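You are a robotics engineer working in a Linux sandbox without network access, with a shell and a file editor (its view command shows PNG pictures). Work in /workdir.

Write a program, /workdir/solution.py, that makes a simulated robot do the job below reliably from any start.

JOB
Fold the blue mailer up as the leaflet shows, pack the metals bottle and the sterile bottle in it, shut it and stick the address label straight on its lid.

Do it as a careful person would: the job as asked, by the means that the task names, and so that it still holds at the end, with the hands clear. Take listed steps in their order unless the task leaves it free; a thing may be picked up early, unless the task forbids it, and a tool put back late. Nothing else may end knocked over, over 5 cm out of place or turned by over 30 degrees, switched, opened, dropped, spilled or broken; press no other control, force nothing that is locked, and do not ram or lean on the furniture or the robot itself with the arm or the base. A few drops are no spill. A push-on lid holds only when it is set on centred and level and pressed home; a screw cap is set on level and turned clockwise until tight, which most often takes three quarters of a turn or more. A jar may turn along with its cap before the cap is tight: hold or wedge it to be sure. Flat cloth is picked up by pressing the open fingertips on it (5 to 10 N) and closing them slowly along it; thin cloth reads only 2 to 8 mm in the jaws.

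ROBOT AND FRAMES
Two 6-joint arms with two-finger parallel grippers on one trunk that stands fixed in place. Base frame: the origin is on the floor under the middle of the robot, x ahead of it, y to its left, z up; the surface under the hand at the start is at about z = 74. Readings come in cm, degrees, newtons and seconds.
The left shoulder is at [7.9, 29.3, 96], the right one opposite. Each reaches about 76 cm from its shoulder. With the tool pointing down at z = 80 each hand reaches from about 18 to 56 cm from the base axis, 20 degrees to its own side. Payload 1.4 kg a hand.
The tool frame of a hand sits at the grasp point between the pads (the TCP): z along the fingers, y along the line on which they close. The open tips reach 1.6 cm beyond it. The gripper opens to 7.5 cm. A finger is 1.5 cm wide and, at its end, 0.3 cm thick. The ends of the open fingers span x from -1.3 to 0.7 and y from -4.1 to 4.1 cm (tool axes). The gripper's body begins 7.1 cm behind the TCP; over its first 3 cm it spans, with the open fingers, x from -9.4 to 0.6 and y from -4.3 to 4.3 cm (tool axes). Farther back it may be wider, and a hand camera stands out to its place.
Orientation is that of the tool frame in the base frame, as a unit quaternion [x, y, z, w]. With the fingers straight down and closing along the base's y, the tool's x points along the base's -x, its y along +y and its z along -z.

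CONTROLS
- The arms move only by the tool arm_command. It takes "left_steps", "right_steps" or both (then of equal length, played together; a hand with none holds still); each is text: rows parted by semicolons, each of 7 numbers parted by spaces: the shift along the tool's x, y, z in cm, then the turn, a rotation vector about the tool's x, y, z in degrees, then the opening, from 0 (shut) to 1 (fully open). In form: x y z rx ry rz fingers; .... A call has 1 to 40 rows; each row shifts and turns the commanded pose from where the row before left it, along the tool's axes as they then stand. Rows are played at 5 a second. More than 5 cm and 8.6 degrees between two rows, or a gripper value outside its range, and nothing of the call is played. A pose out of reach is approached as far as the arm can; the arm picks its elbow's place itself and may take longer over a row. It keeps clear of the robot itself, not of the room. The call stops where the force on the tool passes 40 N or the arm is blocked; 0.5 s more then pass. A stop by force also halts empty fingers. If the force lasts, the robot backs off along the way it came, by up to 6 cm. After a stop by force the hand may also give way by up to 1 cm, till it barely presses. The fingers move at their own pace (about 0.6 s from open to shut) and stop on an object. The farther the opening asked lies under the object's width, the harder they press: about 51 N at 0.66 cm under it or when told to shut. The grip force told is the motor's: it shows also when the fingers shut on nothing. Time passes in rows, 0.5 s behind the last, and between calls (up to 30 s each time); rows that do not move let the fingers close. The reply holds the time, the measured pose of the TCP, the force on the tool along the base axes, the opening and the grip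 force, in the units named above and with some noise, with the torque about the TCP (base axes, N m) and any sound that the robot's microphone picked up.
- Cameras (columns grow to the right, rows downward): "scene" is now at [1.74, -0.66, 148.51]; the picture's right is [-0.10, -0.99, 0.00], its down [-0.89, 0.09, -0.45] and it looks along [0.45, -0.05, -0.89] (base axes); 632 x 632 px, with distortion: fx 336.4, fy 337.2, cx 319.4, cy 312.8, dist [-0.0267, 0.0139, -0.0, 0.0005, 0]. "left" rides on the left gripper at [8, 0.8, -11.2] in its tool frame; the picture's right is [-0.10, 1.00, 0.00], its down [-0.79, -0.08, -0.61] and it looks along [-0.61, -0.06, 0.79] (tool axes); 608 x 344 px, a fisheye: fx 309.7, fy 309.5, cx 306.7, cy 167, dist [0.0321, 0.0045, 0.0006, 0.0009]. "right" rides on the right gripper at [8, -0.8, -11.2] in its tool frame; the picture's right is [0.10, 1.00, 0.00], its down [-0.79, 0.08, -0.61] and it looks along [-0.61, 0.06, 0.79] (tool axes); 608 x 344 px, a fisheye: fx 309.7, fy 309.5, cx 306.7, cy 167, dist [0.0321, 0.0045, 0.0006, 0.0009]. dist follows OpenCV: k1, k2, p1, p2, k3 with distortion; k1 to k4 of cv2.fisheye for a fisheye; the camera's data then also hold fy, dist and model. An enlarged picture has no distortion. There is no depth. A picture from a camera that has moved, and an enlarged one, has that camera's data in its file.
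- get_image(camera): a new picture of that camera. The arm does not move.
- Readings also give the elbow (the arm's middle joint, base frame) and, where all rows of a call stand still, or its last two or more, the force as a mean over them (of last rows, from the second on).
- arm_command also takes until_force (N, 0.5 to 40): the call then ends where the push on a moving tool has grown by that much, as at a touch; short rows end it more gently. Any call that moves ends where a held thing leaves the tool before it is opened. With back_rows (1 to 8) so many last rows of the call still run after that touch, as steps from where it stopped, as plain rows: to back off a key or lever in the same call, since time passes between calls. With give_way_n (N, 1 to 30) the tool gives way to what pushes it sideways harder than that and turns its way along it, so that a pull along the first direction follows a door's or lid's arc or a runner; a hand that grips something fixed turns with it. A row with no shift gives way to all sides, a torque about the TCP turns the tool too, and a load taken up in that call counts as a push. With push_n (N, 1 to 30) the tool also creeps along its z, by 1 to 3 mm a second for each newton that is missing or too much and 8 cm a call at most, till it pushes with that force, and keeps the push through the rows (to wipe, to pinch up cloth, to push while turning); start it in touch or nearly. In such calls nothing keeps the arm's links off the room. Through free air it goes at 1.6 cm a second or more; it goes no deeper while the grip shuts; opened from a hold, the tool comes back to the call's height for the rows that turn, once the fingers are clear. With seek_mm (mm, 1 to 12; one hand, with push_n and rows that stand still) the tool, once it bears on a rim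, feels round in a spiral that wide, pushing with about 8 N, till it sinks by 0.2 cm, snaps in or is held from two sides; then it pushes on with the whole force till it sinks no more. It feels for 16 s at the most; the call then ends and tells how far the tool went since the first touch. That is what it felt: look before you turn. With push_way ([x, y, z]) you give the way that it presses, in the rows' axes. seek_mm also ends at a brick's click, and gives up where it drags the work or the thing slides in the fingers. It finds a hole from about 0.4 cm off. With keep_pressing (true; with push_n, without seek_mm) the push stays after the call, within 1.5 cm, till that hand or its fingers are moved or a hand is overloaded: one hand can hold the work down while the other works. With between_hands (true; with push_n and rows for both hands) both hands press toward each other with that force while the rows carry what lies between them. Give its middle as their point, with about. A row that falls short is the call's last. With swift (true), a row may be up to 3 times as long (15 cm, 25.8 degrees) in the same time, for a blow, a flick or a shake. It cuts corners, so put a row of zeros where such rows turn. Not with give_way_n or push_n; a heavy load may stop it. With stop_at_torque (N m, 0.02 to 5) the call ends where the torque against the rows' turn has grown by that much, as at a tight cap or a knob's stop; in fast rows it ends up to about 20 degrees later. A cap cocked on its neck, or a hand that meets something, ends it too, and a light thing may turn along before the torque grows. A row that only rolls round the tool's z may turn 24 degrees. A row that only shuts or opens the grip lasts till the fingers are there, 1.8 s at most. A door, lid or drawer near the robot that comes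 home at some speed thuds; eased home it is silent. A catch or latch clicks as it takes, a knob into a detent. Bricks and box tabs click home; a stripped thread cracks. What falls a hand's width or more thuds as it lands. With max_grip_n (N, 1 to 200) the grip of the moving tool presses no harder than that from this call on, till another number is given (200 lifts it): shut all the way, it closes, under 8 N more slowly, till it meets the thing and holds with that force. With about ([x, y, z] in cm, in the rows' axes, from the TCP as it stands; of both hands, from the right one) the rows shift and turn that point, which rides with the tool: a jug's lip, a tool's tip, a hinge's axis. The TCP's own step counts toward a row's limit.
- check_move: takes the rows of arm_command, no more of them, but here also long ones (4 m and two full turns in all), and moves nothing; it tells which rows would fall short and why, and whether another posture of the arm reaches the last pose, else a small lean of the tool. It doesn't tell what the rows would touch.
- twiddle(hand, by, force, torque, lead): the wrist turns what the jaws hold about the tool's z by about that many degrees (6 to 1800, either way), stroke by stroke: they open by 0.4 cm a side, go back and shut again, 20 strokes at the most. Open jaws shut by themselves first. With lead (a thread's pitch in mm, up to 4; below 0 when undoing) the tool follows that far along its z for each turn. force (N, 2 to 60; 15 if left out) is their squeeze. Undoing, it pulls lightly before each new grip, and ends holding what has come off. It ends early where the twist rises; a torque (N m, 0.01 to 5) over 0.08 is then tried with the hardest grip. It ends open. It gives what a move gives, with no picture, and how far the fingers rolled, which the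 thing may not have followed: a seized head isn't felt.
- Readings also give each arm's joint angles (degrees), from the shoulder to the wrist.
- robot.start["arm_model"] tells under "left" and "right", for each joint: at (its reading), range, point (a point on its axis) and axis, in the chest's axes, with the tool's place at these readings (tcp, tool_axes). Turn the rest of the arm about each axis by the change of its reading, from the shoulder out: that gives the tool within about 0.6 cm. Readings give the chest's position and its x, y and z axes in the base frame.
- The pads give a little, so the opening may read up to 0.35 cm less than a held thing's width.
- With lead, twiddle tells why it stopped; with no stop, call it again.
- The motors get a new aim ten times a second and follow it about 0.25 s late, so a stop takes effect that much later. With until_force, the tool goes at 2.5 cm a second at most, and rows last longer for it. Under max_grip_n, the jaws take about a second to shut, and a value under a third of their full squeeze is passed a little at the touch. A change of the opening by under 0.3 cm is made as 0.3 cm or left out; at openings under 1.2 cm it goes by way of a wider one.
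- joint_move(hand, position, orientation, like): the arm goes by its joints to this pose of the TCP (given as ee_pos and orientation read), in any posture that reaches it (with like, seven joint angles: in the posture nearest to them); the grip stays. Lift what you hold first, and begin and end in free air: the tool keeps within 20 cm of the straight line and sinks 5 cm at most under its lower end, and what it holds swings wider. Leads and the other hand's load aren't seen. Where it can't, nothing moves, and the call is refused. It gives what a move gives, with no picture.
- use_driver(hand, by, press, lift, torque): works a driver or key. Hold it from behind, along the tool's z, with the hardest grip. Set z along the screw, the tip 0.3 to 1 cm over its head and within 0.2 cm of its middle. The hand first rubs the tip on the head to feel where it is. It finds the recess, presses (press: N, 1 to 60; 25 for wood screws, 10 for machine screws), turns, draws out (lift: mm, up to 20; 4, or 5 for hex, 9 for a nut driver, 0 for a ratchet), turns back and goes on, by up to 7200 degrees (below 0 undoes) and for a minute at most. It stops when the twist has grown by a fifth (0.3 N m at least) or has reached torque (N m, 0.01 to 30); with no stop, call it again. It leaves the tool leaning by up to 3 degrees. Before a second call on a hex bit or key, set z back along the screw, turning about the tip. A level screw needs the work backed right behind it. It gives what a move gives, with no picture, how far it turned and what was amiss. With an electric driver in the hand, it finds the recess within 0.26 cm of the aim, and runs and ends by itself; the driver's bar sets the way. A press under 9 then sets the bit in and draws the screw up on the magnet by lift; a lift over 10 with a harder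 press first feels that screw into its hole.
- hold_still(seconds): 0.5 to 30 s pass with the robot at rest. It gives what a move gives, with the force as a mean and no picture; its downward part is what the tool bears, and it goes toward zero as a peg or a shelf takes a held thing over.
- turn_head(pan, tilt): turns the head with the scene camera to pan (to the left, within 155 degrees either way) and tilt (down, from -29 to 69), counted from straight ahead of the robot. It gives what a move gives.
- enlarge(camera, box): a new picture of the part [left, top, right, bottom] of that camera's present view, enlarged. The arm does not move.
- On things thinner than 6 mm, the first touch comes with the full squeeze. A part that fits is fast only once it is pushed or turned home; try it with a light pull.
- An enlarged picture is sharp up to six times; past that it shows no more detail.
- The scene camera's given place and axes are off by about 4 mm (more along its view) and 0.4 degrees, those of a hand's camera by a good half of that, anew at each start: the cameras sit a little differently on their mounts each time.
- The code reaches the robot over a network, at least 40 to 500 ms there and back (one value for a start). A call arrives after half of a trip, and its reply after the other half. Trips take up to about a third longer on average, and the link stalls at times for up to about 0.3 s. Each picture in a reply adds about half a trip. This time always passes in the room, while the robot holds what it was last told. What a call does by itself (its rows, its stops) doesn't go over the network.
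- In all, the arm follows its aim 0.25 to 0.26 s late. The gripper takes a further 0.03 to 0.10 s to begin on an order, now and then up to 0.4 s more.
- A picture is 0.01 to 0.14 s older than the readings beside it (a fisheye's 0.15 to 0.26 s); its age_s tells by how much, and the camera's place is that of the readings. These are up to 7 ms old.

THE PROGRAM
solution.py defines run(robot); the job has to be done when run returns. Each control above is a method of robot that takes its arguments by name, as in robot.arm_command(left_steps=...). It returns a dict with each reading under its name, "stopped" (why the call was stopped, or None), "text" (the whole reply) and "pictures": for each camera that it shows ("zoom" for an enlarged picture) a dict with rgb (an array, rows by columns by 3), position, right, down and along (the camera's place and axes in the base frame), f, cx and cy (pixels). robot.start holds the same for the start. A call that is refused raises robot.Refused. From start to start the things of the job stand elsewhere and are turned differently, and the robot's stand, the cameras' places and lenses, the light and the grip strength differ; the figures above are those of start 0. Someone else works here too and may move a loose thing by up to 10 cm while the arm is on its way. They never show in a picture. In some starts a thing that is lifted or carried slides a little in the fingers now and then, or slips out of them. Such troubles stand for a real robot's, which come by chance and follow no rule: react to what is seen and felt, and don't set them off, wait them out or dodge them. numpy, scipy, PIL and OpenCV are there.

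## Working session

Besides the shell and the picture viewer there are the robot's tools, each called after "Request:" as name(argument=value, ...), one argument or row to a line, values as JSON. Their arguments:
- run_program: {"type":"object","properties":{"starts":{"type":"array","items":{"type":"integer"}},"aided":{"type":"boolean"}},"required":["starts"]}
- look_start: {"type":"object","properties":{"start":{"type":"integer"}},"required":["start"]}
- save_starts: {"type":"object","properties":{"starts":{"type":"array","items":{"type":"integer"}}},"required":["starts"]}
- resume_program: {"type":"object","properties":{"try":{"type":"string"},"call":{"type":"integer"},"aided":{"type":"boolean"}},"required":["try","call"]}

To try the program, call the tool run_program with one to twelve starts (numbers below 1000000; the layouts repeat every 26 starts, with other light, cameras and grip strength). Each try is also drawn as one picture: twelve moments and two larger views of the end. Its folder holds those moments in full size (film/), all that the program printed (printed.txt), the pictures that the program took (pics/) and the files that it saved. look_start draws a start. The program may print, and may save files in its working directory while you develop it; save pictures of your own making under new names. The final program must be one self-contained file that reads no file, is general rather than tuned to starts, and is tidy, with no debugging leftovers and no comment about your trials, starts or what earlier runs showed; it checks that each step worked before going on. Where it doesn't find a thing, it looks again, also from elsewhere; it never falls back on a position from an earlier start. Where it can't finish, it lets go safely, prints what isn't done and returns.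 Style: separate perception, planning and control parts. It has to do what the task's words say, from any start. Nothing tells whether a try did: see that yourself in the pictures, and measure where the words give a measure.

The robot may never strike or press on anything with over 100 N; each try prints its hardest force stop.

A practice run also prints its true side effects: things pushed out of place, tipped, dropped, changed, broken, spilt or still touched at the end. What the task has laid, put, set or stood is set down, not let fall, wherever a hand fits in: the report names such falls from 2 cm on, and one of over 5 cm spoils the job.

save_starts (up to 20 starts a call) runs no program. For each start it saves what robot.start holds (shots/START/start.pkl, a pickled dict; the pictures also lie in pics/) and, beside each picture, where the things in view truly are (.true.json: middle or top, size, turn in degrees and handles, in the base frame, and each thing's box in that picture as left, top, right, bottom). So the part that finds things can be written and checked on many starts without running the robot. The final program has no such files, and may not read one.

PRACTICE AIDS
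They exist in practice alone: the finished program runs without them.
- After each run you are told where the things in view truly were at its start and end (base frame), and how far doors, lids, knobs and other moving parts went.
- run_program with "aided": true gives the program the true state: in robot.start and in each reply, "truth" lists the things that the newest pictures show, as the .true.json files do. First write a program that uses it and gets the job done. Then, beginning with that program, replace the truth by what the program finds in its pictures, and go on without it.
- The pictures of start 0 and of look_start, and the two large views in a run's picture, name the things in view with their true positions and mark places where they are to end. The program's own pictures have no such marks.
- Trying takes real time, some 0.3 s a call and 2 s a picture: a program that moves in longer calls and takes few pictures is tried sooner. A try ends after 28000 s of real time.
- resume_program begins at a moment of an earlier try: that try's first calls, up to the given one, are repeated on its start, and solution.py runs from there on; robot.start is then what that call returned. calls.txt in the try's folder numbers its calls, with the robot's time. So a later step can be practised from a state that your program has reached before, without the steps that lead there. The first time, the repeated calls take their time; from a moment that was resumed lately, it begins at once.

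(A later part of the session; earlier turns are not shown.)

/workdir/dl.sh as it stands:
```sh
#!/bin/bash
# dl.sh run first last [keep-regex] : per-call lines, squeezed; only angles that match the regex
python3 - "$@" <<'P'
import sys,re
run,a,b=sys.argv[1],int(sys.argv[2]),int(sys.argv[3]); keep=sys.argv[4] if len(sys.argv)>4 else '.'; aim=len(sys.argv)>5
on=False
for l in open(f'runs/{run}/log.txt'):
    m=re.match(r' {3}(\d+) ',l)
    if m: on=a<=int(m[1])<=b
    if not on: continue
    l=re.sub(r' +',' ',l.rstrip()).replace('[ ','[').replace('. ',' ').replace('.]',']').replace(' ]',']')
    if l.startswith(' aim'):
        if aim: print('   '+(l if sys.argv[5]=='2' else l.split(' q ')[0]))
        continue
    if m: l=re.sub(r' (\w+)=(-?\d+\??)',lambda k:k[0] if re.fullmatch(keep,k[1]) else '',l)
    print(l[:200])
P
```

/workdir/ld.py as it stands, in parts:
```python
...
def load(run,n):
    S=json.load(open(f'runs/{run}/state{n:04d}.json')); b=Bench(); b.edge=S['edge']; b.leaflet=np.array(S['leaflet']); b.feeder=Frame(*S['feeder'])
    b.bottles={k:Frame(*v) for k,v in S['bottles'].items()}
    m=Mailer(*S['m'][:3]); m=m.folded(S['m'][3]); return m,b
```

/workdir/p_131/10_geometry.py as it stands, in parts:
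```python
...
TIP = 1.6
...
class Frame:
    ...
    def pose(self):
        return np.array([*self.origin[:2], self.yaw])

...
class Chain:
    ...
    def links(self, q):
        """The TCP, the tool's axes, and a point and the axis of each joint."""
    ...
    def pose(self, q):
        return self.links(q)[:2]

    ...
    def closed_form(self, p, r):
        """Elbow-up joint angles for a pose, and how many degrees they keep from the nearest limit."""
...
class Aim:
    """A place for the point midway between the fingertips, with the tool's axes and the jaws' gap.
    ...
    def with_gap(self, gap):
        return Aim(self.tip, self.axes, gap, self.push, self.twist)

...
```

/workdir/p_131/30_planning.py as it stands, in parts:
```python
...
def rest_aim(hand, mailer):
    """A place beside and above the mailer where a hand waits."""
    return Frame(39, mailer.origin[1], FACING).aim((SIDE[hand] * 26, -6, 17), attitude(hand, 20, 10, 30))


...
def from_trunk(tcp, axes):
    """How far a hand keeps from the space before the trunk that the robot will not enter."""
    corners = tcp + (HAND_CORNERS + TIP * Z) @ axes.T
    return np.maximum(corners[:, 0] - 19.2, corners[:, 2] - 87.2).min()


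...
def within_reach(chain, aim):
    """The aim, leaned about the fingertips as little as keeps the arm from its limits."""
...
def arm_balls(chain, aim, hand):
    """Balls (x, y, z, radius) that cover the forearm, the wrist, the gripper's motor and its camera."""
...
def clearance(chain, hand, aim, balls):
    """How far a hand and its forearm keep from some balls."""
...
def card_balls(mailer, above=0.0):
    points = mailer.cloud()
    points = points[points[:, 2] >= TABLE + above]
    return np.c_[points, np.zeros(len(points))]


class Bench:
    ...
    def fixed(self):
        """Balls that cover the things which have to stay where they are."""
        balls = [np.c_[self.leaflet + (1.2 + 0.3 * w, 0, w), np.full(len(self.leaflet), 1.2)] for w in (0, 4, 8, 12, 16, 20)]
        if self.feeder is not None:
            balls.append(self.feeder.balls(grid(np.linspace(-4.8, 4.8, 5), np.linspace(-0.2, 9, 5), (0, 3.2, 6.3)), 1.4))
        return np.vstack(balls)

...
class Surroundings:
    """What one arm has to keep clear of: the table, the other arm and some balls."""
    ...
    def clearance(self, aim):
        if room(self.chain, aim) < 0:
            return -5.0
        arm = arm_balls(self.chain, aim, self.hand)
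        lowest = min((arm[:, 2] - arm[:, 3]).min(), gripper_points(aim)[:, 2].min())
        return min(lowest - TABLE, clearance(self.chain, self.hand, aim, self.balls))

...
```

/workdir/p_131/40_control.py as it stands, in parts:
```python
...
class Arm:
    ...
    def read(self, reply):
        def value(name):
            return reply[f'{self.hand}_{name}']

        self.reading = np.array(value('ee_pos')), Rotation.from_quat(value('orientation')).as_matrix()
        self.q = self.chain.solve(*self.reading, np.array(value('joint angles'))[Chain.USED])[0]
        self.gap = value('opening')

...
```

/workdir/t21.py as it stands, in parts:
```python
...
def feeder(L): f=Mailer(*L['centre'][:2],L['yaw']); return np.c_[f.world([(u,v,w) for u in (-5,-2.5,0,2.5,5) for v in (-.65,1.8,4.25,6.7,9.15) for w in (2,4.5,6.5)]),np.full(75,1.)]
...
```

```bash
cd /workdir && sed -n 70,82p p/10_geometry.py; sed -n 250,400p p/10_geometry.py; cat dev.py | head -120
```

```text
def attitude(hand, inward=0.0, forward=0.0, roll=0.0):
    """Tool axes in (u, v, w), mirrored for the two hands.

    With all angles zero the fingers point down, the jaws close along u and the camera faces the robot. Roll
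    turns the camera to the hand's outer side; then the fingers swing toward the middle and toward the lid.
    """
    side = SIDE[hand]
    down = np.column_stack([-Y, -X, -Z])
    return rot(X, forward) @ rot(Y, side * inward) @ rot(Z, side * roll) @ down




class Chain:
    """Kinematics of one arm, from the arm model that the robot gives."""

    USED = [0, 1, 3, 4, 5, 6]
    STIFFNESS = np.array([80, 80, 80, 10, 10, 10.0])
    MOST_LEAD = 11.0

    def __init__(self, start, hand):
        model = start['arm_model'][hand]
        chest, origin = np.array(start['chest axes']).T, np.array(start['chest position'])
        self.q0 = np.array(model['at'])[self.USED]
        self.limits = np.array(model['range'])[self.USED]
        self.points = np.array(model['point'])[self.USED] @ chest.T + origin
        self.axes = np.array([unit(chest @ axis) for axis in np.array(model['axis'])[self.USED]])
        self.p0 = chest @ np.array(model['tcp']) + origin
        self.r0 = Rotation.from_matrix(chest @ np.array(model['tool_axes']).T).as_matrix()
        self.skew = np.array([np.cross(np.eye(3), axis) for axis in self.axes])
        self.skew2 = self.skew @ self.skew
        wrist = self.points[5] + self.axes[5] * ((self.points[4] - self.points[5]) @ self.axes[5])
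        self.wrist = self.r0.T @ (wrist - self.p0)

    def links(self, q):
        """The TCP, the tool's axes, and a point and the axis of each joint."""
        a = np.radians(q - self.q0)[:, None, None]
        turns = np.eye(3) + np.sin(a) * self.skew + (1 - np.cos(a)) * self.skew2
        r, t, points, axes = np.eye(3), np.zeros(3), np.empty((6, 3)), np.empty((6, 3))
        for i in range(6):
            points[i], axes[i] = r @ self.points[i] + t, r @ self.axes[i]
            r = r @ turns[i]
            t = points[i] - r @ self.points[i]
        return r @ self.p0 + t, r @ self.r0, points, axes

    def pose(self, q):
        return self.links(q)[:2]

    def jacobian(self, q):
        p, r, points, axes = self.links(q)
        return p, r, np.vstack([np.cross(axes, p - points).T, axes.T])

    def closed_form(self, p, r):
        """Elbow-up joint angles for a pose, and how many degrees they keep from the nearest limit."""
        pts, ax = self.points, self.axes
        wrist0 = self.p0 + self.r0 @ self.wrist
        wrist = p + r @ self.wrist
        d = np.zeros(6)
        d[0] = angle_about(ax[0], wrist0 - pts[0], wrist - pts[0])
        back = rot(ax[0], -d[0])
        wrist, r = pts[0] + back @ (wrist - pts[0]), back @ r
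        link0, link = wrist0 - pts[3], unit(r[:, 2] - ax[1] * (r[:, 2] @ ax[1]))
        pitch = angle_about(ax[1], link0, link)
        reach = wrist - link * np.linalg.norm(link0) - pts[1]
        upper, fore = pts[2] - pts[1], pts[3] - pts[2]
        a, b = np.linalg.norm(upper), np.linalg.norm(fore)
        bend = (reach @ reach - a * a - b * b) / (2 * a * b)
        bend0 = angle_about(ax[1], upper, fore)
        elbow = np.copysign(np.degrees(np.arccos(np.clip(bend, -1, 1))), bend0) - bend0
        d[1] = angle_about(ax[1], upper + rot(ax[1], elbow) @ fore, reach)
        d[2] = elbow * np.sign(ax[2] @ ax[1])
        d[3] = wrap(pitch - d[1] - elbow) * np.sign(ax[3] @ ax[1])
        r = rot(ax[1], -pitch) @ r
        d[4] = angle_about(ax[4], self.r0[:, 2], r[:, 2])
        d[5] = angle_about(ax[5], self.r0[:, 0], rot(ax[4], -d[4]) @ r[:, 0])
        middle = self.limits.mean(1)
        q = middle + wrap(self.q0 + d - middle)
        spare = np.minimum(q - self.limits[:, 0], self.limits[:, 1] - q).min()
        return q, min(spare, (0.95 - bend) * 100)

    def most_press(self, aim):
        """The hardest press at an aim; for more the command would lead so far that the arm counts as blocked."""
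        _, axes, jac = self.jacobian(self.closed_form(aim.tcp, aim.axes)[0])
        torque = jac.T @ np.r_[Z, np.cross(TIP * axes[:, 2], Z)] / 100
        return (self.MOST_LEAD - 1) / np.linalg.norm(jac[:3] @ (torque / self.STIFFNESS))

    def load(self, q):
        """Roughly the torque (N m) that the arm's weight puts on each joint."""
        p, r, points, axes = self.links(q)
        masses = [(1, 1.4, points[1:3].mean(0)), (2, 1.0, points[2:4].mean(0)), (3, .45, points[4]),
                  (4, .4, points[5]), (5, .7, p + r @ np.array([-4, 0, -9.0]))]
        torque = np.zeros(6)
        for joint, mass, centre in masses:
            arms = (centre - points[:joint + 1]) / 100
            torque[:joint + 1] += 9.81 * mass * (arms[:, 0] * axes[:joint + 1, 1] - arms[:, 1] * axes[:joint + 1, 0])
        return torque

    def solve(self, p, r, q):
        """Joint angles near q for a pose, and the distance that is left."""
        weight = np.array([1, 1, 1, 15, 15, 15.0])
        for _ in range(30):
            at, axes, jac = self.jacobian(q)
            error = np.r_[p - at, np.radians(rotvec_of(r @ axes.T))] * weight
            if np.abs(error).max() < 2e-3:
                break
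            jac = jac * weight[:, None]
            step = np.degrees(np.linalg.solve(jac.T @ jac + 0.05 * np.eye(6), jac.T @ error))
            q = np.clip(q + step * min(1, 25 / np.abs(step).max()), *self.limits.T)
        return q, np.linalg.norm(error)


class Errors:
    """How an arm's true joint angles and camera mount differ from what is read.

    The 27 values are, for each joint, an offset, a give under load and half the backlash; then a shift and a
    turn of the camera on its mount; and last a shift of the whole arm.
    """

    USUAL = np.r_[np.zeros(6), 0, .13, .2, .5, .8, 0, -.15, -.08, -.03, -.05, -.03, -.08, np.zeros(9)]
    USUAL_LOAD = np.array([0, 11, 5.4, .5, 0, 0])
    SPREAD = np.r_[.7, .8, 1.2, 3, 2, 2.5, 1e-3, .015, .025, .15, .15, 1e-3, [.03] * 6, [.2] * 3, [.25] * 3, 1.5, 1.5, .8]

    def __init__(self, values=USUAL):
        self.values = np.array(values, float)
        self.offset, self.give, self.backlash, mount = self.values[:24].reshape(4, 6)
        self.shift, self.turn, self.base = mount[:3], turn_of(mount[3:]), self.values[24:]

    def slack(self, load, sense):
        return self.offset + self.give * (load - self.USUAL_LOAD) + self.backlash * sense


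class Aim:
    """A place for the point midway between the fingertips, with the tool's axes and the jaws' gap.

    The tool is to exert the force push and, about that point, the torque twist (N cm).
    """

    def __init__(self, tip, axes, gap=None, push=(0, 0, 0), twist=(0, 0, 0)):
        self.tip, self.axes, self.gap = np.asarray(tip, float), axes, gap
        self.push, self.twist = np.asarray(push, float), np.asarray(twist, float)

    @property
    def tcp(self):
        return self.tip - TIP * self.axes[:, 2]

    def but(self, shift=(0, 0, 0), gap=None, push=(0, 0, 0)):
        """This aim, shifted, and with no force unless one is given."""
        return Aim(self.tip + shift, self.axes, self.gap if gap is None else gap, push)

    def with_gap(self, gap):
        return Aim(self.tip, self.axes, gap, self.push, self.twist)

    def against(self, other):
        """This aim, with the force and the torque that balance some of the push of another; friction bears the rest."""
        return Aim(self.tip, self.axes, self.gap, -0.4 * other.push, 0.4 * np.cross(self.tip - other.tip, other.push))

    def toward(self, other, part):
        def mix(name):
            return getattr(self, name) * (1 - part) + getattr(other, name) * part

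        axes = self.axes @ turn_of(part * rotvec_of(self.axes.T @ other.axes))
        return Aim(mix('tip'), axes, mix('gap'), mix('push'), mix('twist'))


# ---- dev harness ----
import re,pickle,json,time,traceback
np.set_printoptions(precision=1,suppress=True,linewidth=190)
NAMES={'front wall':'front','back wall':'back','lid':'lid','tuck flap':'tuck'}
for _h in HANDS: NAMES|={_h+' front ear':_h+' front ear',_h+' back ear':_h+' back ear',_h+' outer wall':_h+' outer',_h+' wall top':_h+' top',_h+' inner wall':_h+' inner',_h+' lid wing':_h+' wing'}
ab=lambda k:''.join(w[0] for w in k.split()).upper() if ' ' in k else k
LOG=[]
def log(*a):
    LOG.append(' '.join(map(str,a)))
    with open('log.txt','a') as f: f.write(LOG[-1]+'\n')
    if LOUD: print(LOG[-1])
LOUD=False; DETAIL=(); LIMIT=9999
class Limit(BaseException): pass
_read=Arm.read
def dev_read(s,r): _read(s,r); s.grip=r[s.hand+'_finger_force']; s.force=np.array(r[s.hand+'_wrist_force'])
Arm.read=dev_read
class DevBody(Body):
    chk=False; joints=False; snap=(); split=0; n0=0
    def __init__(s,robot,n=0):
        Body.__init__(s,robot); s.truth={}; s.n=n; s.note(robot.start)
    def note(s,r):
        for t in r.get('truth',[]): t['n']=s.n; s.truth[t['name'].replace('blue mailer ','')]=t
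        T=s.truth
        if T.get('blue mailer',{}).get('n')!=s.n and all(T.get(k,{}).get('n')==s.n and T[k]['now']>80 for k in ('left wall top','right wall top')):
            l,r=(np.array(T[k]['centre']) for k in ('left wall top','right wall top')); T['blue mailer']=dict(centre=((l+r)/2).round(1).tolist(),yaw=round(np.degrees(np.arctan2(*(r-l)[1::-1]))),tilt=0,n=s.n)
    def call(s,c,**a):
        if s.n>=s.n0+LIMIT: raise Limit
        if c=='arm_command' and s.split and any(f.name in DETAIL for f in traceback.extract_stack()):
            R={k:v.split(';') for k,v in a.items() if k.endswith('steps')}; n=len(next(iter(R.values())))
            if n>s.split+2:
                r=s.call(c,**(a|{k:';'.join(v[:s.split]) for k,v in R.items()}))
                if r['stopped']: return r
                r=s.call(c,**(a|{k:';'.join(v[s.split:]) for k,v in R.items()}))
                if r['stopped']: w=r['stopped'].split(); w[3]=str(int(w[3])+s.split); r['stopped']=' '.join(w)
                return r
        if c=='arm_command' and s.chk:
            t=s.robot.check_move(**{k:v for k,v in a.items() if k.endswith('steps')})['text']; s.n+=1
            if 'fall short' in t: log('  SHORT',s.n,re.sub(r'row [\d, ]+ \(','(',t)[:150])
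        s.n+=1; r=Body.call(s,c,**a); s.note(r)
        if r.get('stopped'): log('  STOP',s.n,r['stopped'][:110])
        h=[l for l in r.get('text','').split('\n') if l.startswith('heard')]
        if h: log('  SOUND',s.n,h[0][:100])
        if c=='arm_command' and any(f.name in DETAIL for f in traceback.extract_stack()):
            s.job.note()
            for k in s.snap:
                cv2.imwrite('snap%04d_%s.png'%(s.n,k),s.robot.get_image(camera=k)['pictures'][k]['rgb'][:,:,::-1])
            s.n+=len(s.snap)
            if s.joints:
                for h,m in s.arms.items():
                    if h+'_steps' in a: log('       aim',s.job.mailer.local(m.aim.tip).round(1),'push',m.aim.push@s.job.mailer.axes,'q',m.q.round(),'lag',m.goal-m.q,'trim',m.trim,'off %.1f %.0f'%(np.linalg.norm(m.sent[0]-m.reading[0]),np.linalg.norm(rotvec_of(m.sent[1].T@m.reading[1]))),a[h+'_steps'].count(';')+1)
        return r
    def reset(s,h):
        a=s.arms[h]; log('  RESET',s.n,h,(a.command-a.q-a.band).round(1)); Body.reset(s,h)
    def true(s):
        m=s.truth.get('blue mailer')
        return m and Mailer(*m['centre'][:2],m['yaw'],{NAMES[k]:t['now'] for k,t in s.truth.items() if k in NAMES})
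_look=Scene.look
def dev_look(s,ranges=None,guesses=({},)):
    g=s.mailer; ov=_look(s,ranges,guesses); b=s.body; T=b.true(); m=s.mailer; T=T and (T.resting_on('back') if m.angles['base']>3 else T); ranges=ranges or {}
    stale={NAMES[k] for k,t in b.truth.items() if k in NAMES and t['n']!=b.n}
    pickle.dump(dict(pic={k:v for k,v in b.reply['pictures']['zoom'].items()},he=b.head_error,ob=s.other_blue,guess=(*g.origin[:2],g.yaw,g.angles),ranges=ranges,guesses=guesses,true=T and (*T.origin[:2],T.yaw,T.angles),stale=stale),open('look%04d.pkl'%b.n,'wb'))
    if T: log(' look#%d (%.1f %.1f %.0f)d%s%+.0f ov%.2f'%(b.n,*m.origin[:2],wrap(m.yaw),(m.origin-T.origin)[:2].round(1),wrap(m.yaw-T.yaw),ov),' '.join('%s=%.0f%s%s'%(ab(k),T.angles[k],'?'*(k in stale),'(%.0f)'%m.angles[k] if abs(m.angles[k]-T.angles[k])>4 else '') for k in PANELS if abs(m.angles[k]-T.angles[k])>8 and k not in stale or (k in ranges and max(abs(T.angles[k]),abs(m.angles[k]))>1.5)))
    else: log(' look#%d (%.1f %.1f %.0f) ov%.2f'%(b.n,*m.origin[:2],wrap(m.yaw),ov),' '.join('%s=%.0f'%(ab(k),m.angles[k]) for k in ranges))
    b.job.save(); return ov
Scene.look=dev_look
_stray=MailerFinder.stray
def dev_stray(s,m):
    r=_stray(s,m)
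    if r>.03: log('  stray %.2f'%r)
    return r
MailerFinder.stray=dev_stray
_find=Scene.find
def dev_find(s,view,name):
    ok=_find(s,view,name)
    if name!='mailer':
        f=s.bench.feeder if name=='label' else s.bench.bottles.get(name); t=s.body.truth.get('address label' if name=='label' else name)
        log(' find#%d'%s.body.n,name[:7],f.pose.round() if ok else 'NOT FOUND',*(('d',f.origin[:2]-t['centre'][:2],round(wrap(f.yaw-t['yaw']))) if ok and t else ()))
        s.body.job.save()
    return ok
Scene.find=dev_find
_near=Scene.label_near
def dev_near(s,g,h,slope=0.):
    f=_near(s,g,h,slope); t=s.body.truth.get('address label'); T=s.body.true()
    log(' label#%d'%s.body.n,'exp',g.pose,round(h,1),'seen',f and f.pose,*(('true',t['centre'],t['yaw'],t.get('tilt'),'?'*(t['n']!=s.body.n),'on box',T.local(t['centre']),round(wrap(t['yaw']-T.yaw))) if t and T else ())); return f
Scene.label_near=dev_near
_side=Hands.look_from_side
def dev_side(s):
    _side(s); b=s.body; m=s.scene.mailer; T=b.truth
    pickle.dump(dict(pic=b.reply['pictures'],m=(*m.pose,m.angles)),open('side%04d.pkl'%b.n,'wb'))
    log(' side#%d'%b.n,*['%s=%s%s(%.0f)'%(ab(NAMES[k]),round(T[k]['now']) if k in T else '-','?'*(T.get(k,{}).get('n')!=b.n),m.angles[NAMES[k]]) for k in ('lid','tuck flap')]); b.job.save()
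Hands.look_from_side=dev_side
def _traced(cls,name,show):
    f=getattr(cls,name)
    def g(s,*a,**k):
        n=s.body.n
        try: r=f(s,*a,**k)
        except Trouble as e: log('  !%s#%d-%d: %s'%(name,n,s.body.n,str(e)[:80])); raise
        if show: log(' %s#%d-%d'%(name,n,s.body.n),show(s,r,*a))
        return r
    setattr(cls,name,g)
for _n,_f in dict(calibrate=lambda s,r,h:'%s %.2f %s %s'%(h,r,s.arms[h].errors.offset,s.arms[h].errors.base),slide=lambda s,r,st,p,f:'%d/%d -> %s'%(len(next(iter(st.values()))),len(p),s.scene.mailer.pose.round()),
    shift=lambda s,r,p:'-> %s'%p[-1].pose.round(),tow=lambda s,r,h,p:'%s -> %s'%(h,p[-1].pose.round()),prise=lambda s,r,p,t:'%s %d'%(p.hand,t),push_round=lambda s,r,f,h,e=0:'%s %s %.1f'%(h,f.panel,e),raise_side=None,lock_side=lambda s,r,w,c:'%s clicks %d'%(w.hand,s.body.clicks),
    carry=lambda s,r,n,p:'%s %s %s -> %s'%(n[:7],p.hand,p.grip,p.goal.pose.round()),shut=lambda s,r,h:h,pin=None,pinch_wing=lambda s,r,h:'%s %.2f/%.0f'%(h,s.arms[h].gap,s.arms[h].grip),hold_lid=lambda s,r,h:'%s %.2f/%.0f'%(h,s.arms[h].gap,s.arms[h].grip),let_go_of_lid=lambda s,r,h:h,take_label=lambda s,r,g:(g.heading,g.pitch),lay_label=None,touch_off=None).items(): _traced(Hands,_n,_f)
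for _n in ('set_aside','make_room'): _traced(Job,_n,None)
_route=Surroundings.route
def dev_route(s,a,b,wanted=2.5):
    r=_route(s,a,b,wanted); c=s.clearance(b); ca=s.clearance(a); m=min(map(s.clearance,r))
    if m<min(ca,c,1.5)-.3 or c<.3: log('  LACK',s.hand,round(m,1),b.tip.round(),round(ca,1),round(c,1))
    return r
Surroundings.route=dev_route
class DevJob(Job):
    on=()
    def __init__(s,b): Job.__init__(s,b); b.job=s
    def save(s):
        b=s.body; m=s.mailer; B=s.bench
        json.dump(dict(E={h:a.errors.values.tolist() for h,a in b.arms.items()},bands={h:[a.bands[1].tolist(),a.bands[-1].tolist()] for h,a in b.arms.items()},he=b.head_error.tolist(),m=[*m.origin[:2],m.yaw,m.angles],
            edge=B.edge,ob=s.scene.other_blue.round(1).tolist(),leaflet=B.leaflet.tolist(),feeder=B.feeder and B.feeder.pose.tolist(),bottles={k:v.pose.tolist() for k,v in B.bottles.items()},gap={h:a.aim.gap for h,a in b.arms.items()},n=b.n),open('state%04d.json'%b.n,'w'),default=float)
    def load(s,S):
```

```bash
cd /workdir && ls runs/130_start124 | head; ./dl.sh 130_start124 586 600 'zzz' 2 | cut -c1-220
```

```text
calls.txt
film
film.png
log.txt
look0009.pkl
look0015.pkl
look0046.pkl
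look0076.pkl
look0088.pkl
look0099.pkl
 586 L[2.3 1.5 5.8]0.6/0 <23 F[1 2 19] R[1.6 -2.7 5.7]0.0/53 <-41 F[2 1 2] | [-0.4 0] 1
    aim [2 1.6 5.3] push [0 0 -14] q [34 37 95 34 70 -61] lag [-0.1 0.5 0.2 -0.6 0.6 0.2] trim [-0 0 -0 -0 0 -0] off 7.4 12 6
 587 L[2.3 1.5 5.9]0.6/0 <23 F[0 3 12] R[1.6 -2.7 5.6]0.0/53 <-41 F[3 -0 2] | [-0.4 0] 1
    aim [2.3 1.5 5.8] push [0 0 -14] q [34 37 95 34 70 -61] lag [-0.1 0.1 0 -0.1 0.2 -0.1] trim [-0 0 -0 -0 0 -0] off 5.3 10 2
 588 L[2.3 1.4 5.8]0.6/0 <23 F[1 1 13] R[1.6 -2.7 5.6]0.0/53 <-41 F[2 1 2] | [-0.4 -0.1] 1
    aim [2.3 1.5 5.9] push [0 0 -14] q [34 37 95 34 70 -61] lag [0.1 -0.1 -0.1 -0.1 -0 0.3] trim [-0 0 -0 -0 0 -0] off 6.3 11 2
 589 L[2.3 1.4 5.8]0.6/0 <23 F[-0 1 15] R[2.3 -2.5 6.9]2.2/0 <-45 F[-2 -0 -0] | [-0.4 -0.1] 1
    aim [1.9 -2.3 6.7] push [0 0 0] q [67 74 52 64 160 -3] lag [-0.2 0.2 -1.2 -0.6 -1.3 -0] trim [0 -0 0 0 0 0] off 1.7 1 6
 590 L[2.3 1.4 5.8]0.6/0 <23 F[0 -0 14] R[2.1 -6 6.6]2.2/0 <-43 F[8 1 1] | [-0.4 -0.1] 1
    aim [2 -5.9 6.7] push [0 0 0] q [71 77 45 78 156 6] lag [-0.1 0.7 -1.4 1 0.5 -0.1] trim [0 -0 0 0 0 0] off 1.1 1 12
 591 L[2.3 1.4 5.8]0.6/0 <23 F[1 1 14] R[2.3 -6.2 11.8]2.2/0 <-43 F[-5 0 -2] | [-0.4 -0.1] 1
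    aim [2 -6.1 12.2] push [0 0 0] q [71 70 49 81 158 9] lag [-0.1 -0.1 -0.8 -0.1 0 -0.5] trim [0 -0 0 0 0 0] off 2.0 2 6
 LACK right 1.1 [33 -20 91] 3.2 12.0
 592 L[2.3 1.4 5.8]0.6/0 <23 F[1 -1 14] | [-0.4 -0.1] 1
    aim [26.5 -5.7 17] push [0 0 0] q [68 26 91 83 148 14] lag [-55.6 -22.3 22.3 -32.2 -76.3 -32.5] trim [0 -0 0 0 0 0] off 13.8 81 29
 RESET 592 right [-55.6 -22.3 22.4 -32.2 -76.3 -32.6]
 594 L[2.1 2.8 5.6]0.6/0 <22 F[0 1 10] | [-0.4 -0.1] 1
    aim [2 3.2 5.3] push [0 0 -8] q [33 39 90 36 70 -62] lag [-0.2 0.5 -0.4 -0.4 0.1 0] trim [-0 0 -0 -0 0 -0] off 5.0 8 16
 595 L[2 -0.2 5.5]0.6/1 <22 F[0 2 10] | [-0.4 -0.1] 1
    aim [2 -0 5.3] push [0 0 -8] q [35 34 99 32 71 -59] lag [-0.1 0.2 0 -0.6 0.1 -0.5] trim [-0 0 -0 -0 0 -0] off 4.8 8 18
 596 L[1.9 -1.8 5.5]0.6/1 <22 F[-0 2 10] | [-0.4 -0.1] 1
    aim [2 -1.6 5.3] push [0 0 -8] q [36 31 104 29 71 -58] lag [-0.1 0.3 -0.2 -0.4 0 -0.6] trim [-0 0 -0 -0 0 -0] off 4.6 8 14
 597 L[1.9 -3.5 5.4]0.6/1 <22 F[0 1 9] | [-0.4 -0.1] 1
    aim [2 -3.2 5.3] push [0 0 -8] q [37 29 108 27 71 -56] lag [-0.1 0.2 -0.2 -0.4 -0 -0.6] trim [-0 0 -0 -0 0 -0] off 4.4 8 14
 598 L[0 -2.9 12.3]0.6/0 <22 F[1 0 -2] | [-0.4 -0.1] 1
    aim [-0.1 -2.5 12.4] push [0 0 0] q [34 22 100 43 70 -60] lag [-0.1 0.2 -0.3 -0.4 0.7 0.2] trim [-0 0 -0 -0 0 -0] off 1.7 3 11
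 599 | [-0.4 -0.1] 1
    aim [-25.3 -9.8 17] push [0 0 0] q [-15 -0 117 56 68 -48] lag [0.2 -0.3 0.2 -0.4 0.1 0.6] trim [-0 0 -0 -0 0 -0] off 0.4 1 18
 600 | [-0.4 -0.1] 1
    aim [26.5 -5.7 17] push [0 0 0] q [13 4 114 51 71 -18] lag [0.1 -0.1 0 0 0.2 0.1] trim [0 -0 0 0 0 0] off 0.3 2 16
 look#601 (40.5 6.4 -94)d[-0.2 -0.3]-0 ov0.96 RW=103(92)
 label#602 exp [40.4 4.4 -94.1] 5.1 seen [40.5 4.6 -94.6] true [40.7, 5.0, 79.1] -95.0 2 on box [1.7 0.1 5.1] -1
 done #602 t0 cpu10
```

```bash
cd /workdir && cat off.py ld.py t70.py; sed -n 120,160p dev.py
```

```text
import glob,pickle,time
exec(''.join(open(f).read() for f in sorted(glob.glob('p/[0-9]*.py'))))
np.set_printoptions(precision=1,suppress=True,linewidth=170)
ST=pickle.load(open('shots/20/start.pkl','rb')); CH={h:Chain(ST,h) for h in HANDS}
import json
def mtrue(s):
    T={}
    for f in glob.glob(f'shots/{s}/pics/*.true.json'):
        for t in json.load(open(f))['things']: T[t['name'][12:]]=t
    loc={'back wall':(0,7.82),'front wall':(0,-7.74),'lid':(0,15.5),'tuck flap':(0,22.86)}
    for n,g in(('left',-1),('right',1)):
        for k,(u,v) in {'back ear':(11.63,7.65),'front ear':(11.63,-7.64),'inner wall':(17.51,0),'outer wall':(12.08,0),'wall top':(14.83,0),'lid wing':(10.6,15.68)}.items(): loc[n+' '+k]=(g*u,v)
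    ks=[k for k in loc if k in T and T[k]['name'].startswith('blue')]
    A=np.array([loc[k] for k in ks]); B=np.array([T[k]['centre'][:2] for k in ks]); a=(A-A.mean(0))@[1,1j]; b=(B-B.mean(0))@[1,1j]
    yaw=np.degrees(np.angle((b*a.conj()).sum())); M=rot(Z,yaw); return Mailer(*(B.mean(0)-M[:2,:2]@A.mean(0)),yaw)
def pic(f):
    d=json.load(open(f[:-4]+'.json')); d['rgb']=cv2.imread(f)[:,:,::-1].copy(); return d
def draw(v,m,pose=None,w=None):
    im=(255*(v.rgb[:,:,::-1]/255.)**.7).astype(np.uint8).copy(); r=Rim(v,m,pose)
    for p,s,c in zip(r.pixels,r.on_silhouette,r.cut): cv2.circle(im,tuple((p*16).astype(int).tolist()),16,(0,255,0) if s else (0,0,255) if c else (0,200,200),-1,cv2.LINE_AA,4)
    return im if w is None else cv2.resize(im,(w,im.shape[0]*w//im.shape[1]),interpolation=cv2.INTER_AREA)
def sheet(ims,cols,f='v/s.png'):
    h=max(i.shape[0] for i in ims); ims=[np.pad(i,((0,h-i.shape[0]),(0,0),(0,0))) for i in ims]; ims+=[0*ims[0]]*(-len(ims)%cols)
    cv2.imwrite(f,np.vstack([np.hstack(ims[i:i+cols]) for i in range(0,len(ims),cols)]))
exec(open('off.py').read())
def load(run,n):
    S=json.load(open(f'runs/{run}/state{n:04d}.json')); b=Bench(); b.edge=S['edge']; b.leaflet=np.array(S['leaflet']); b.feeder=Frame(*S['feeder'])
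    b.bottles={k:Frame(*v) for k,v in S['bottles'].items()}
    m=Mailer(*S['m'][:3]); m=m.folded(S['m'][3]); return m,b
exec(open('ld.py').read())
m,b=load('130_start124',566)
ch=CH['right']; print(ch.limits)
p,r=ch.pose(np.array([71,70,49,81,158,9.])); a=Aim(p+TIP*r[:,2],r,2.2)
p,r=CH['left'].pose(np.array([34,37,95,34,70,-61.])); o=Aim(p+TIP*r[:,2],r,.6)
end=within_reach(ch,rest_aim('right',m).with_gap(2.2))
balls=np.vstack([card_balls(m,.6),b.fixed()])
S=Surroundings(ch,'right',CH['left'],o,balls)
route,lack=S.route(a,end); print(lack, b.feeder.pose, m.pose)
for x in [a]+route: print(x.tip,*ch.closed_form(x.tcp,x.axes),round(S.clearance(x),1),round(from_trunk(x.tcp,x.axes),1))
q=ch.closed_form(a.tcp,a.axes)[0]; last=a
for x in route:
    n=int(np.ceil(max(np.linalg.norm(x.tcp-last.tcp)/3.5,np.linalg.norm(rotvec_of(last.axes.T@x.axes))/7.5,1)))
    for i in range(n):
        y=last.toward(x,(i+1)/n); q=ch.solve(y.tcp,y.axes,q)[0]; print('  ',q,ch.closed_form(y.tcp,y.axes)[0],round(from_trunk(y.tcp,y.axes),1))
    last=x
    def load(s,S):
        b=s.body; B=s.bench; b.head_error=np.array(S['he']); s.scene.mailer=Mailer(*S['m'])
        for h in HANDS:
            if s.angles[h+' outer']>80:
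                L=['front','back']+[h+' '+k for k in ('outer','top','inner','front ear','back ear')]; s.expect(dict.fromkeys(L,90)); s.scene.locked|=set(L)
        B.edge=S['edge']; B.leaflet=np.reshape(S['leaflet'],(-1,3)); B.feeder=S['feeder'] and Frame(*S['feeder']); B.bottles={k:Frame(*v) for k,v in S['bottles'].items()}
        for h,a in b.arms.items(): a.believe(Errors(S['E'][h])); a.bands={1:np.array(S['bands'][h][0]),-1:np.array(S['bands'][h][1])}; Body.reset(b,h)
        v=b.turn_head(0,62); s.scene.other_blue=np.reshape(S['ob'],(-1,3)) if 'ob' in S else find_leaflet(View(b.head_picture))[1]
    def note(s,t=''):
        m=s.mailer; b=s.body; T=b.true(); st=[f.name for f in traceback.extract_stack() if f.name in DETAIL]
        log('   %d'%b.n,t,*['%s%s%.1f/%.0f <%.0f F%s'%(h[0].upper(),m.local(a.actual.tip).round(1),a.gap,a.grip,np.degrees(np.arctan2(-SIDE[h]*(a.actual.axes[:,2]@m.axes[:,0]),-a.actual.axes[2,2])),(a.force@m.axes).round(0)) for h,a in b.arms.items() if a.actual.tip[2]<90 or (a.actual.tip[2]<99 and abs(m.local(a.actual.tip)[0])<12)],
            *(['|',m.local(T.origin)[:2].round(1),round(wrap(T.yaw-m.yaw)),*['%s=%.0f%s'%(ab(NAMES[k]),t['now'],'?'*(t['n']!=b.n)) for k,t in sorted(b.truth.items()) if k in NAMES and abs(t['now'])>1.5 and any(o in NAMES[k] for o in s.on)]] if T else []))
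    def play(s,first=0,last=99):
        for i,(name,step) in enumerate(s.steps().items()):
            if first<=i<=last:
                t0=time.process_time(); n=s.body.n; log('==',i,name)
                try: step()
                except Trouble as e: print('GAVE UP',i,name,'#%d'%s.body.n,e); log('GAVE UP',e); s.hands.withdraw(); break
                except Exception: print(traceback.format_exc()[-900:]); break
                s.save(); log('   done #%d t%.0f cpu%.0f'%(s.body.n,s.body.reply.get('time',0),time.process_time()-t0))
        else: print('THROUGH #%d'%s.body.n)
def begin(robot,S=None):
    j=DevJob(DevBody(robot,S['n'] if S else 0))
    if S: j.load(S)
    return j
```

```bash
cd /workdir && cat > t71.py <<'E'
exec(open('ld.py').read())
m,b=load('130_start124',566)
ch=CH['right']; print(ch.limits)
p,r=ch.pose(np.array([71,70,49,81,158,9.])); a=Aim(p+TIP*r[:,2],r,2.2)
p,r=CH['left'].pose(np.array([34,37,95,34,70,-61.])); o=Aim(p+TIP*r[:,2],r,.6)
end=within_reach(ch,rest_aim('right',m).with_gap(2.2))
balls=np.vstack([card_balls(m,.6),b.fixed()])
S=Surroundings(ch,'right',CH['left'],o,balls)
route=S.route(a,end); print(b.feeder.pose, m.pose)
for x in [a]+route: 
    B=arm_balls(ch,x,'right')
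    print(x.tip,*ch.closed_form(x.tcp,x.axes),round(S.clearance(x),1),round(from_trunk(x.tcp,x.axes),1),'minx',B[B[:,0].argmin()][:3],B[1,:3])
p,r=ch.pose(np.array([68,26,91,83,148,14.])); s=Aim(p+TIP*r[:,2],r,2.2)
print(s.tip,s.axes); print(arm_balls(ch,s,'right')); print(ch.links(np.array([68,26,91,83,148,14.]))[2])
print(arm_balls(CH['left'],o,'left'))
E
python3 t71.py
```

```text
[[-148.  173.]
 [ -88.  118.]
 [   2.  175.]
 [ -88.   88.]
 [   2.  178.]
 [-118.  118.]]
[ 39.9 -44.  284.5] [ 40.8   6.3 -94.6]
[35.4  4.3 85.9] [ 71.  70.  49.  81. 158.   9.] 6.972101344622843 1.7 4.1 minx [ 14.7  -4.7 105. ] [23.2 15.3 90.9]
[30.4 -8.7 97.9] [ 71.8  27.   98.2  76.7 157.7  11. ] 11.295246781310311 1.9 7.8 minx [ 10.4 -16.7 119.5] [ 18.2   2.3 102.9]
[ 30.  -10.6  97.8] [ 65.8  26.   90.1  83.9 142.6  12.2] 4.0621700539369385 2.1 10.3 minx [ 11.6 -17.6 119.7] [ 21.7   1.7 106.5]
[ 29.6 -12.4  97.6] [ 58.2  21.8  87.6  84.4 128.5   9.2] 3.590251790886498 0.3 12.9 minx [ 12.2 -20.  120.5] [ 25.2  -0.9 109.6]
[ 29.2 -14.2  97.5] [ 49.5  15.   90.   81.2 115.    4.9] 6.8306652891935755 3.1 15.5 minx [ 11.7 -23.3 121.5] [ 28.   -5.3 112.1]
[ 28.8 -16.   97.3] [ 39.5   6.5  96.3  75.6 101.6  -0.4] 12.370096986065192 6.1 17.7 minx [  9.8 -26.8 122.2] [ 29.7 -10.9 113.7]
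[ 28.4 -17.9  97.2] [ 28.1  -3.  105.   69.1  87.9  -6.7] 18.933016049462253 8.5 18.4 minx [  6.5 -29.7 122.4] [ 30.  -17.1 114.2]
[ 28.  -19.7  97. ] [ 15.2 -12.3 114.7  62.7  73.3 -14.4] 25.27900149815457 13.6 16.7 minx [  2.5 -31.  121.8] [ 28.9 -23.3 113.8]
[ 33.  -19.7  91. ] [ 12.6   0.  117.4  48.4  72.6 -17. ] 39.58076613187339 12.0 12.6 minx [  8.  -29.6 122.4] [ 33.9 -23.3 107.8]
[30.3 -9.7 98.5] [[-0.5 -0.5  0.7]
 [-0.9  0.1 -0.5]
 [ 0.1 -0.9 -0.5]]
[[ 22.4   0.9 104.9   3.6]
 [ 20.5   2.2 106.2   3.6]
 [ 18.8   3.4 107.4   3.6]
 [ 17.6 -10.4 106.7   2.1]
 [ 17.9  -7.2 106.1   1. ]
 [ 18.5  -4.1 106.3   1. ]
 [ 21.4   4.6 105.3   3.4]
 [ 22.4   7.  104.3   3.4]
 [ 20.4   3.2 108.8   3.6]
 [ 20.3   4.3 111.4   3.6]
 [ 20.3   5.3 114.    3.6]
 [ 19.1   2.5 114.7   4. ]
 [ 18.   -0.3 115.4   4. ]
 [ 16.8  -3.2 116.1   4. ]
 [ 15.7  -6.  116.8   4. ]
 [ 14.5  -8.9 117.6   4. ]
 [ 13.4 -11.7 118.3   4. ]
 [ 12.2 -14.6 119.    4. ]
 [ 11.1 -17.4 119.7   4. ]]
[[  6.  -30.   91.9]
 [  6.7 -28.1  96. ]
 [ 11.1 -17.4 119.7]
 [ 20.3   5.3 114. ]
 [ 20.7   6.4 105.6]
 [ 21.9   1.3 105.2]]
[[ 40.7   4.8  94.1   3.6]
 [ 40.7   5.9  96.5   3.6]
 [ 40.7   6.9  98.7   3.6]
 [ 43.1  15.4  88.    2.1]
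 [ 42.   13.3  90.2   1. ]
 [ 41.6  11.   92.4   1. ]
 [ 42.9   4.4  97.1   3.4]
 [ 45.2   2.9  97.8   3.4]
 [ 40.2   6.4  99.4   3.6]
 [ 39.7   7.  102.3   3.6]
 [ 39.3   7.6 105.2   3.6]
 [ 36.9   9.1 106.6   4. ]
 [ 34.6  10.7 108.1   4. ]
 [ 32.3  12.2 109.6   4. ]
 [ 30.   13.8 111.1   4. ]
 [ 27.7  15.3 112.6   4. ]
 [ 25.4  16.9 114.1   4. ]
 [ 23.1  18.4 115.6   4. ]
 [ 20.8  20.  117.1   4. ]]
```

```bash
cd /workdir && sed -n 128,148p runs/131_start216/calls.txt; ls runs/131_start216 runs/131_start216/pics | head -30; ls runs/131_start216/pics | sed -n 1,400p | grep -E "^1(3[3-9]|4[0-5])"
```

```text
128 216.3 s arm_command
129 218.7 s arm_command
130 220.2 s arm_command
131 222.2 s arm_command
132 225.0 s arm_command
133 225.1 s enlarge
134 230.1 s arm_command
135 230.1 s enlarge
136 232.2 s arm_command
137 233.9 s arm_command
138 236.4 s arm_command
139 241.9 s arm_command
140 245.3 s arm_command
141 246.7 s arm_command
142 248.6 s arm_command
143 252.6 s arm_command
144 252.8 s enlarge
145 256.3 s arm_command
146 259.4 s arm_command
147 259.6 s get_image
148 260.5 s enlarge
runs/131_start216:
calls.txt
film
film.png
pics
printed.txt
solution.py

runs/131_start216/pics:
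000_left.json
000_left.png
000_right.json
000_right.png
000_scene.json
000_scene.png
005_scene.json
005_scene.png
010_scene.json
010_scene.png
011_zoom.json
011_zoom.png
012_zoom.json
012_zoom.png
013_zoom.json
013_zoom.png
014_zoom.json
014_zoom.png
018_zoom.json
018_zoom.png
030_zoom.json
135_zoom.json
135_zoom.png
137_zoom.json
137_zoom.png
```

```bash
cd /workdir && cat > solution.py <<'E'
import cv2, numpy as np
def run(robot):
    s=robot.start
    print({k:s[k] for k in ('time','right_ee_pos','right_opening','right_finger_force','right_wrist_force')})
    r=robot.get_image(camera='right'); cv2.imwrite('a_right.png',r['pictures']['right']['rgb'][:,:,::-1])
    r=robot.get_image(camera='scene'); cv2.imwrite('a_scene.png',r['pictures']['scene']['rgb'][:,:,::-1])
    for t in r.get('truth',[]):
        if 'mailer' in t['name']: print(t['name'][12:],t.get('centre'),t.get('now'),t.get('tilt'))
    r=robot.enlarge(camera='scene',box=[220,160,480,420]); cv2.imwrite('a_zoom.png',r['pictures']['zoom']['rgb'][:,:,::-1])
E
```

```text
(no output)
```

Request:
resume_program(
  try="131_start216",
  call=142,
  aided=true,
)

```text
start 216: the program ran to its end; ended at 249 s after 3 calls; force stops 0; side effects: kit mailer right back ear is still touched; kit mailer right side is still touched; picture: runs/133_start216/film.png
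truly, at the start (base frame, cm): blue mailer middle [42.3, -6.0, 74.1], turned -69.0 degrees; metals bottle middle [66.5, 29.2, 75.7], turned -113.0 degrees; blue mailer inside top [42.7, -5.9, 74.2], turned -69.0 degrees; sterile bottle middle [61.8, 19.5, 75.7], turned -172.0 degrees; address label middle [49.8, -34.0, 81.5], turned -73.0 degrees; blue mailer right front ear middle [39.3, -19.6, 74.1], turned to -0.0 degrees (shut 90.0, open 0.0); blue mailer front wall middle [35.0, -8.7, 74.1], turned to 0.0 degrees (shut 90.0, open 0.0); blue mailer right outer wall middle [46.6, -17.3, 74.1], turned to 0.0 degrees (shut 90.0, open 0.0); blue mailer right wall top middle [47.5, -19.9, 74.1], turned to 0.0 degrees (shut 90.0, open 0.0); blue mailer right inner wall middle [48.5, -22.4, 74.1], turned to 0.0 degrees (shut 90.0, open 0.0); blue mailer right back ear middle [53.6, -14.2, 74.1], turned to 0.0 degrees (shut 90.0, open 0.0); blue mailer left front ear middle [31.1, 2.2, 74.1], turned to -0.0 degrees (shut 90.0, open 0.0); blue mailer back wall middle [49.6, -3.3, 74.1], turned to -0.0 degrees (shut 90.0, open 0.0); label feeder middle [53.9, -32.7, 77.7], turned -73.0 degrees; blue mailer left outer wall middle [38.0, 5.3, 74.1], turned to 0.0 degrees (shut 90.0, open 0.0); blue mailer left wall top middle [37.1, 7.9, 74.1], turned to 0.0 degrees (shut 90.0, open 0.0)
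truly, at the end (base frame, cm): blue mailer middle [41.3, -4.8, 81.0], turned -94.0 degrees; metals bottle middle [66.5, 29.2, 75.7], turned -113.0 degrees; blue mailer inside top [41.7, -4.9, 80.9], turned -94.0 degrees; sterile bottle middle [61.8, 19.5, 75.7], turned -172.0 degrees; address label middle [49.8, -34.0, 81.5], turned -73.0 degrees; blue mailer right back ear middle [47.9, -16.6, 82.9], turned to 23.9 degrees (shut 90.0, open 0.0); blue mailer right lid wing middle [55.8, -16.8, 80.9], turned to 0.3 degrees (shut 90.0, open 0.0); blue mailer right outer wall middle [40.5, -16.5, 84.1], turned to -3.7 degrees (shut 90.0, open 0.0); blue mailer right wall top middle [40.2, -19.1, 84.7], turned to 1.1 degrees (shut 90.0, open 0.0); blue mailer right inner wall middle [40.0, -21.7, 85.3], turned to 0.1 degrees (shut 90.0, open 0.0); blue mailer back wall middle [48.6, -5.9, 78.9], turned to 16.2 degrees (shut 90.0, open 0.0); blue mailer lid middle [56.2, -6.6, 78.0], turned to -1.8 degrees (shut 90.0, open 0.0); blue mailer right front ear middle [33.9, -14.6, 87.5], turned to 0.2 degrees (shut 90.0, open 0.0); blue mailer left front ear middle [35.3, 7.7, 81.1], turned to 0.0 degrees (shut 90.0, open 0.0); blue mailer tuck flap middle [63.5, -7.4, 77.1], turned to 0.0 degrees (shut 90.0, open 0.0); label feeder middle [53.9, -32.7, 77.7], turned -73.0 degrees
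truly, parts that move: blue mailer right front ear turns from 90 (shut) to 0 (open) degrees: -0 at the start, -0 to 0.2 on the way, 0.2 at the end; blue mailer front wall turns from 90 (shut) to 0 (open) degrees: 0 at the start, 0 to 47 on the way, 18.8 at the end; blue mailer right outer wall turns from 90 (shut) to 0 (open) degrees: 0 at the start, -3.9 to 0.5 on the way, -3.7 at the end; blue mailer right wall top turns from 90 (shut) to 0 (open) degrees: 0 at the start, 0 to 1.4 on the way, 1.1 at the end; blue mailer right inner wall turns from 90 (shut) to 0 (open) degrees: 0 at the start, 0 to 0.1 on the way, 0.1 at the end; blue mailer right back ear turns from 90 (shut) to 0 (open) degrees: 0 at the start, 0 to 37.6 on the way, 23.9 at the end; blue mailer left front ear turns from 90 (shut) to 0 (open) degrees: -0 at the start, -0 to -0 on the way, 0 at the end; blue mailer back wall turns from 90 (shut) to 0 (open) degrees: -0 at the start, -0.2 to 48.2 on the way, 16.2 at the end
{'time': 248.6, 'right_ee_pos': [48.76, -15.95, 83.92], 'right_opening': 5.84, 'right_finger_force': 0.0, 'right_wrist_force': [-5.1, -1.6, 0.1]}
 [41.3, -4.8, 81.0] None 27
inside None None None
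right back ear [47.9, -16.6, 82.9] 23.9 None
right lid wing [55.8, -16.8, 80.9] 0.3 None
right outer wall [40.5, -16.5, 84.1] -3.8 None
right wall top [40.3, -19.1, 84.7] 1.1 None
right inner wall [40.0, -21.7, 85.3] 0.1 None
back wall [48.7, -5.9, 78.9] 16.2 None
lid [56.3, -6.6, 78.0] -1.8 None
right front ear [34.0, -14.6, 87.5] 0.2 None
left front ear [35.3, 7.7, 81.1] 0.0 None
tuck flap [63.5, -7.3, 77.1] 0.0 None
```

```bash
cd /workdir/runs/133_start216 && python3 -c "
import cv2,numpy as np
a=cv2.imread('a_right.png'); b=cv2.imread('a_zoom.png'); a=cv2.resize(a,None,fx=1.4,fy=1.4); b=cv2.resize(b,(a.shape[0],a.shape[0])); cv2.imwrite('/workdir/v/s.png',(255*(np.hstack([a,b])/255)**.7).astype(np.uint8))"; ls film
```

```text
00_0s.png
01_20s.png
02_39s.png
03_57s.png
04_77s.png
05_98s.png
06_113s.png
07_138s.png
08_167s.png
09_197s.png
10_232s.png
11_249s.png
```

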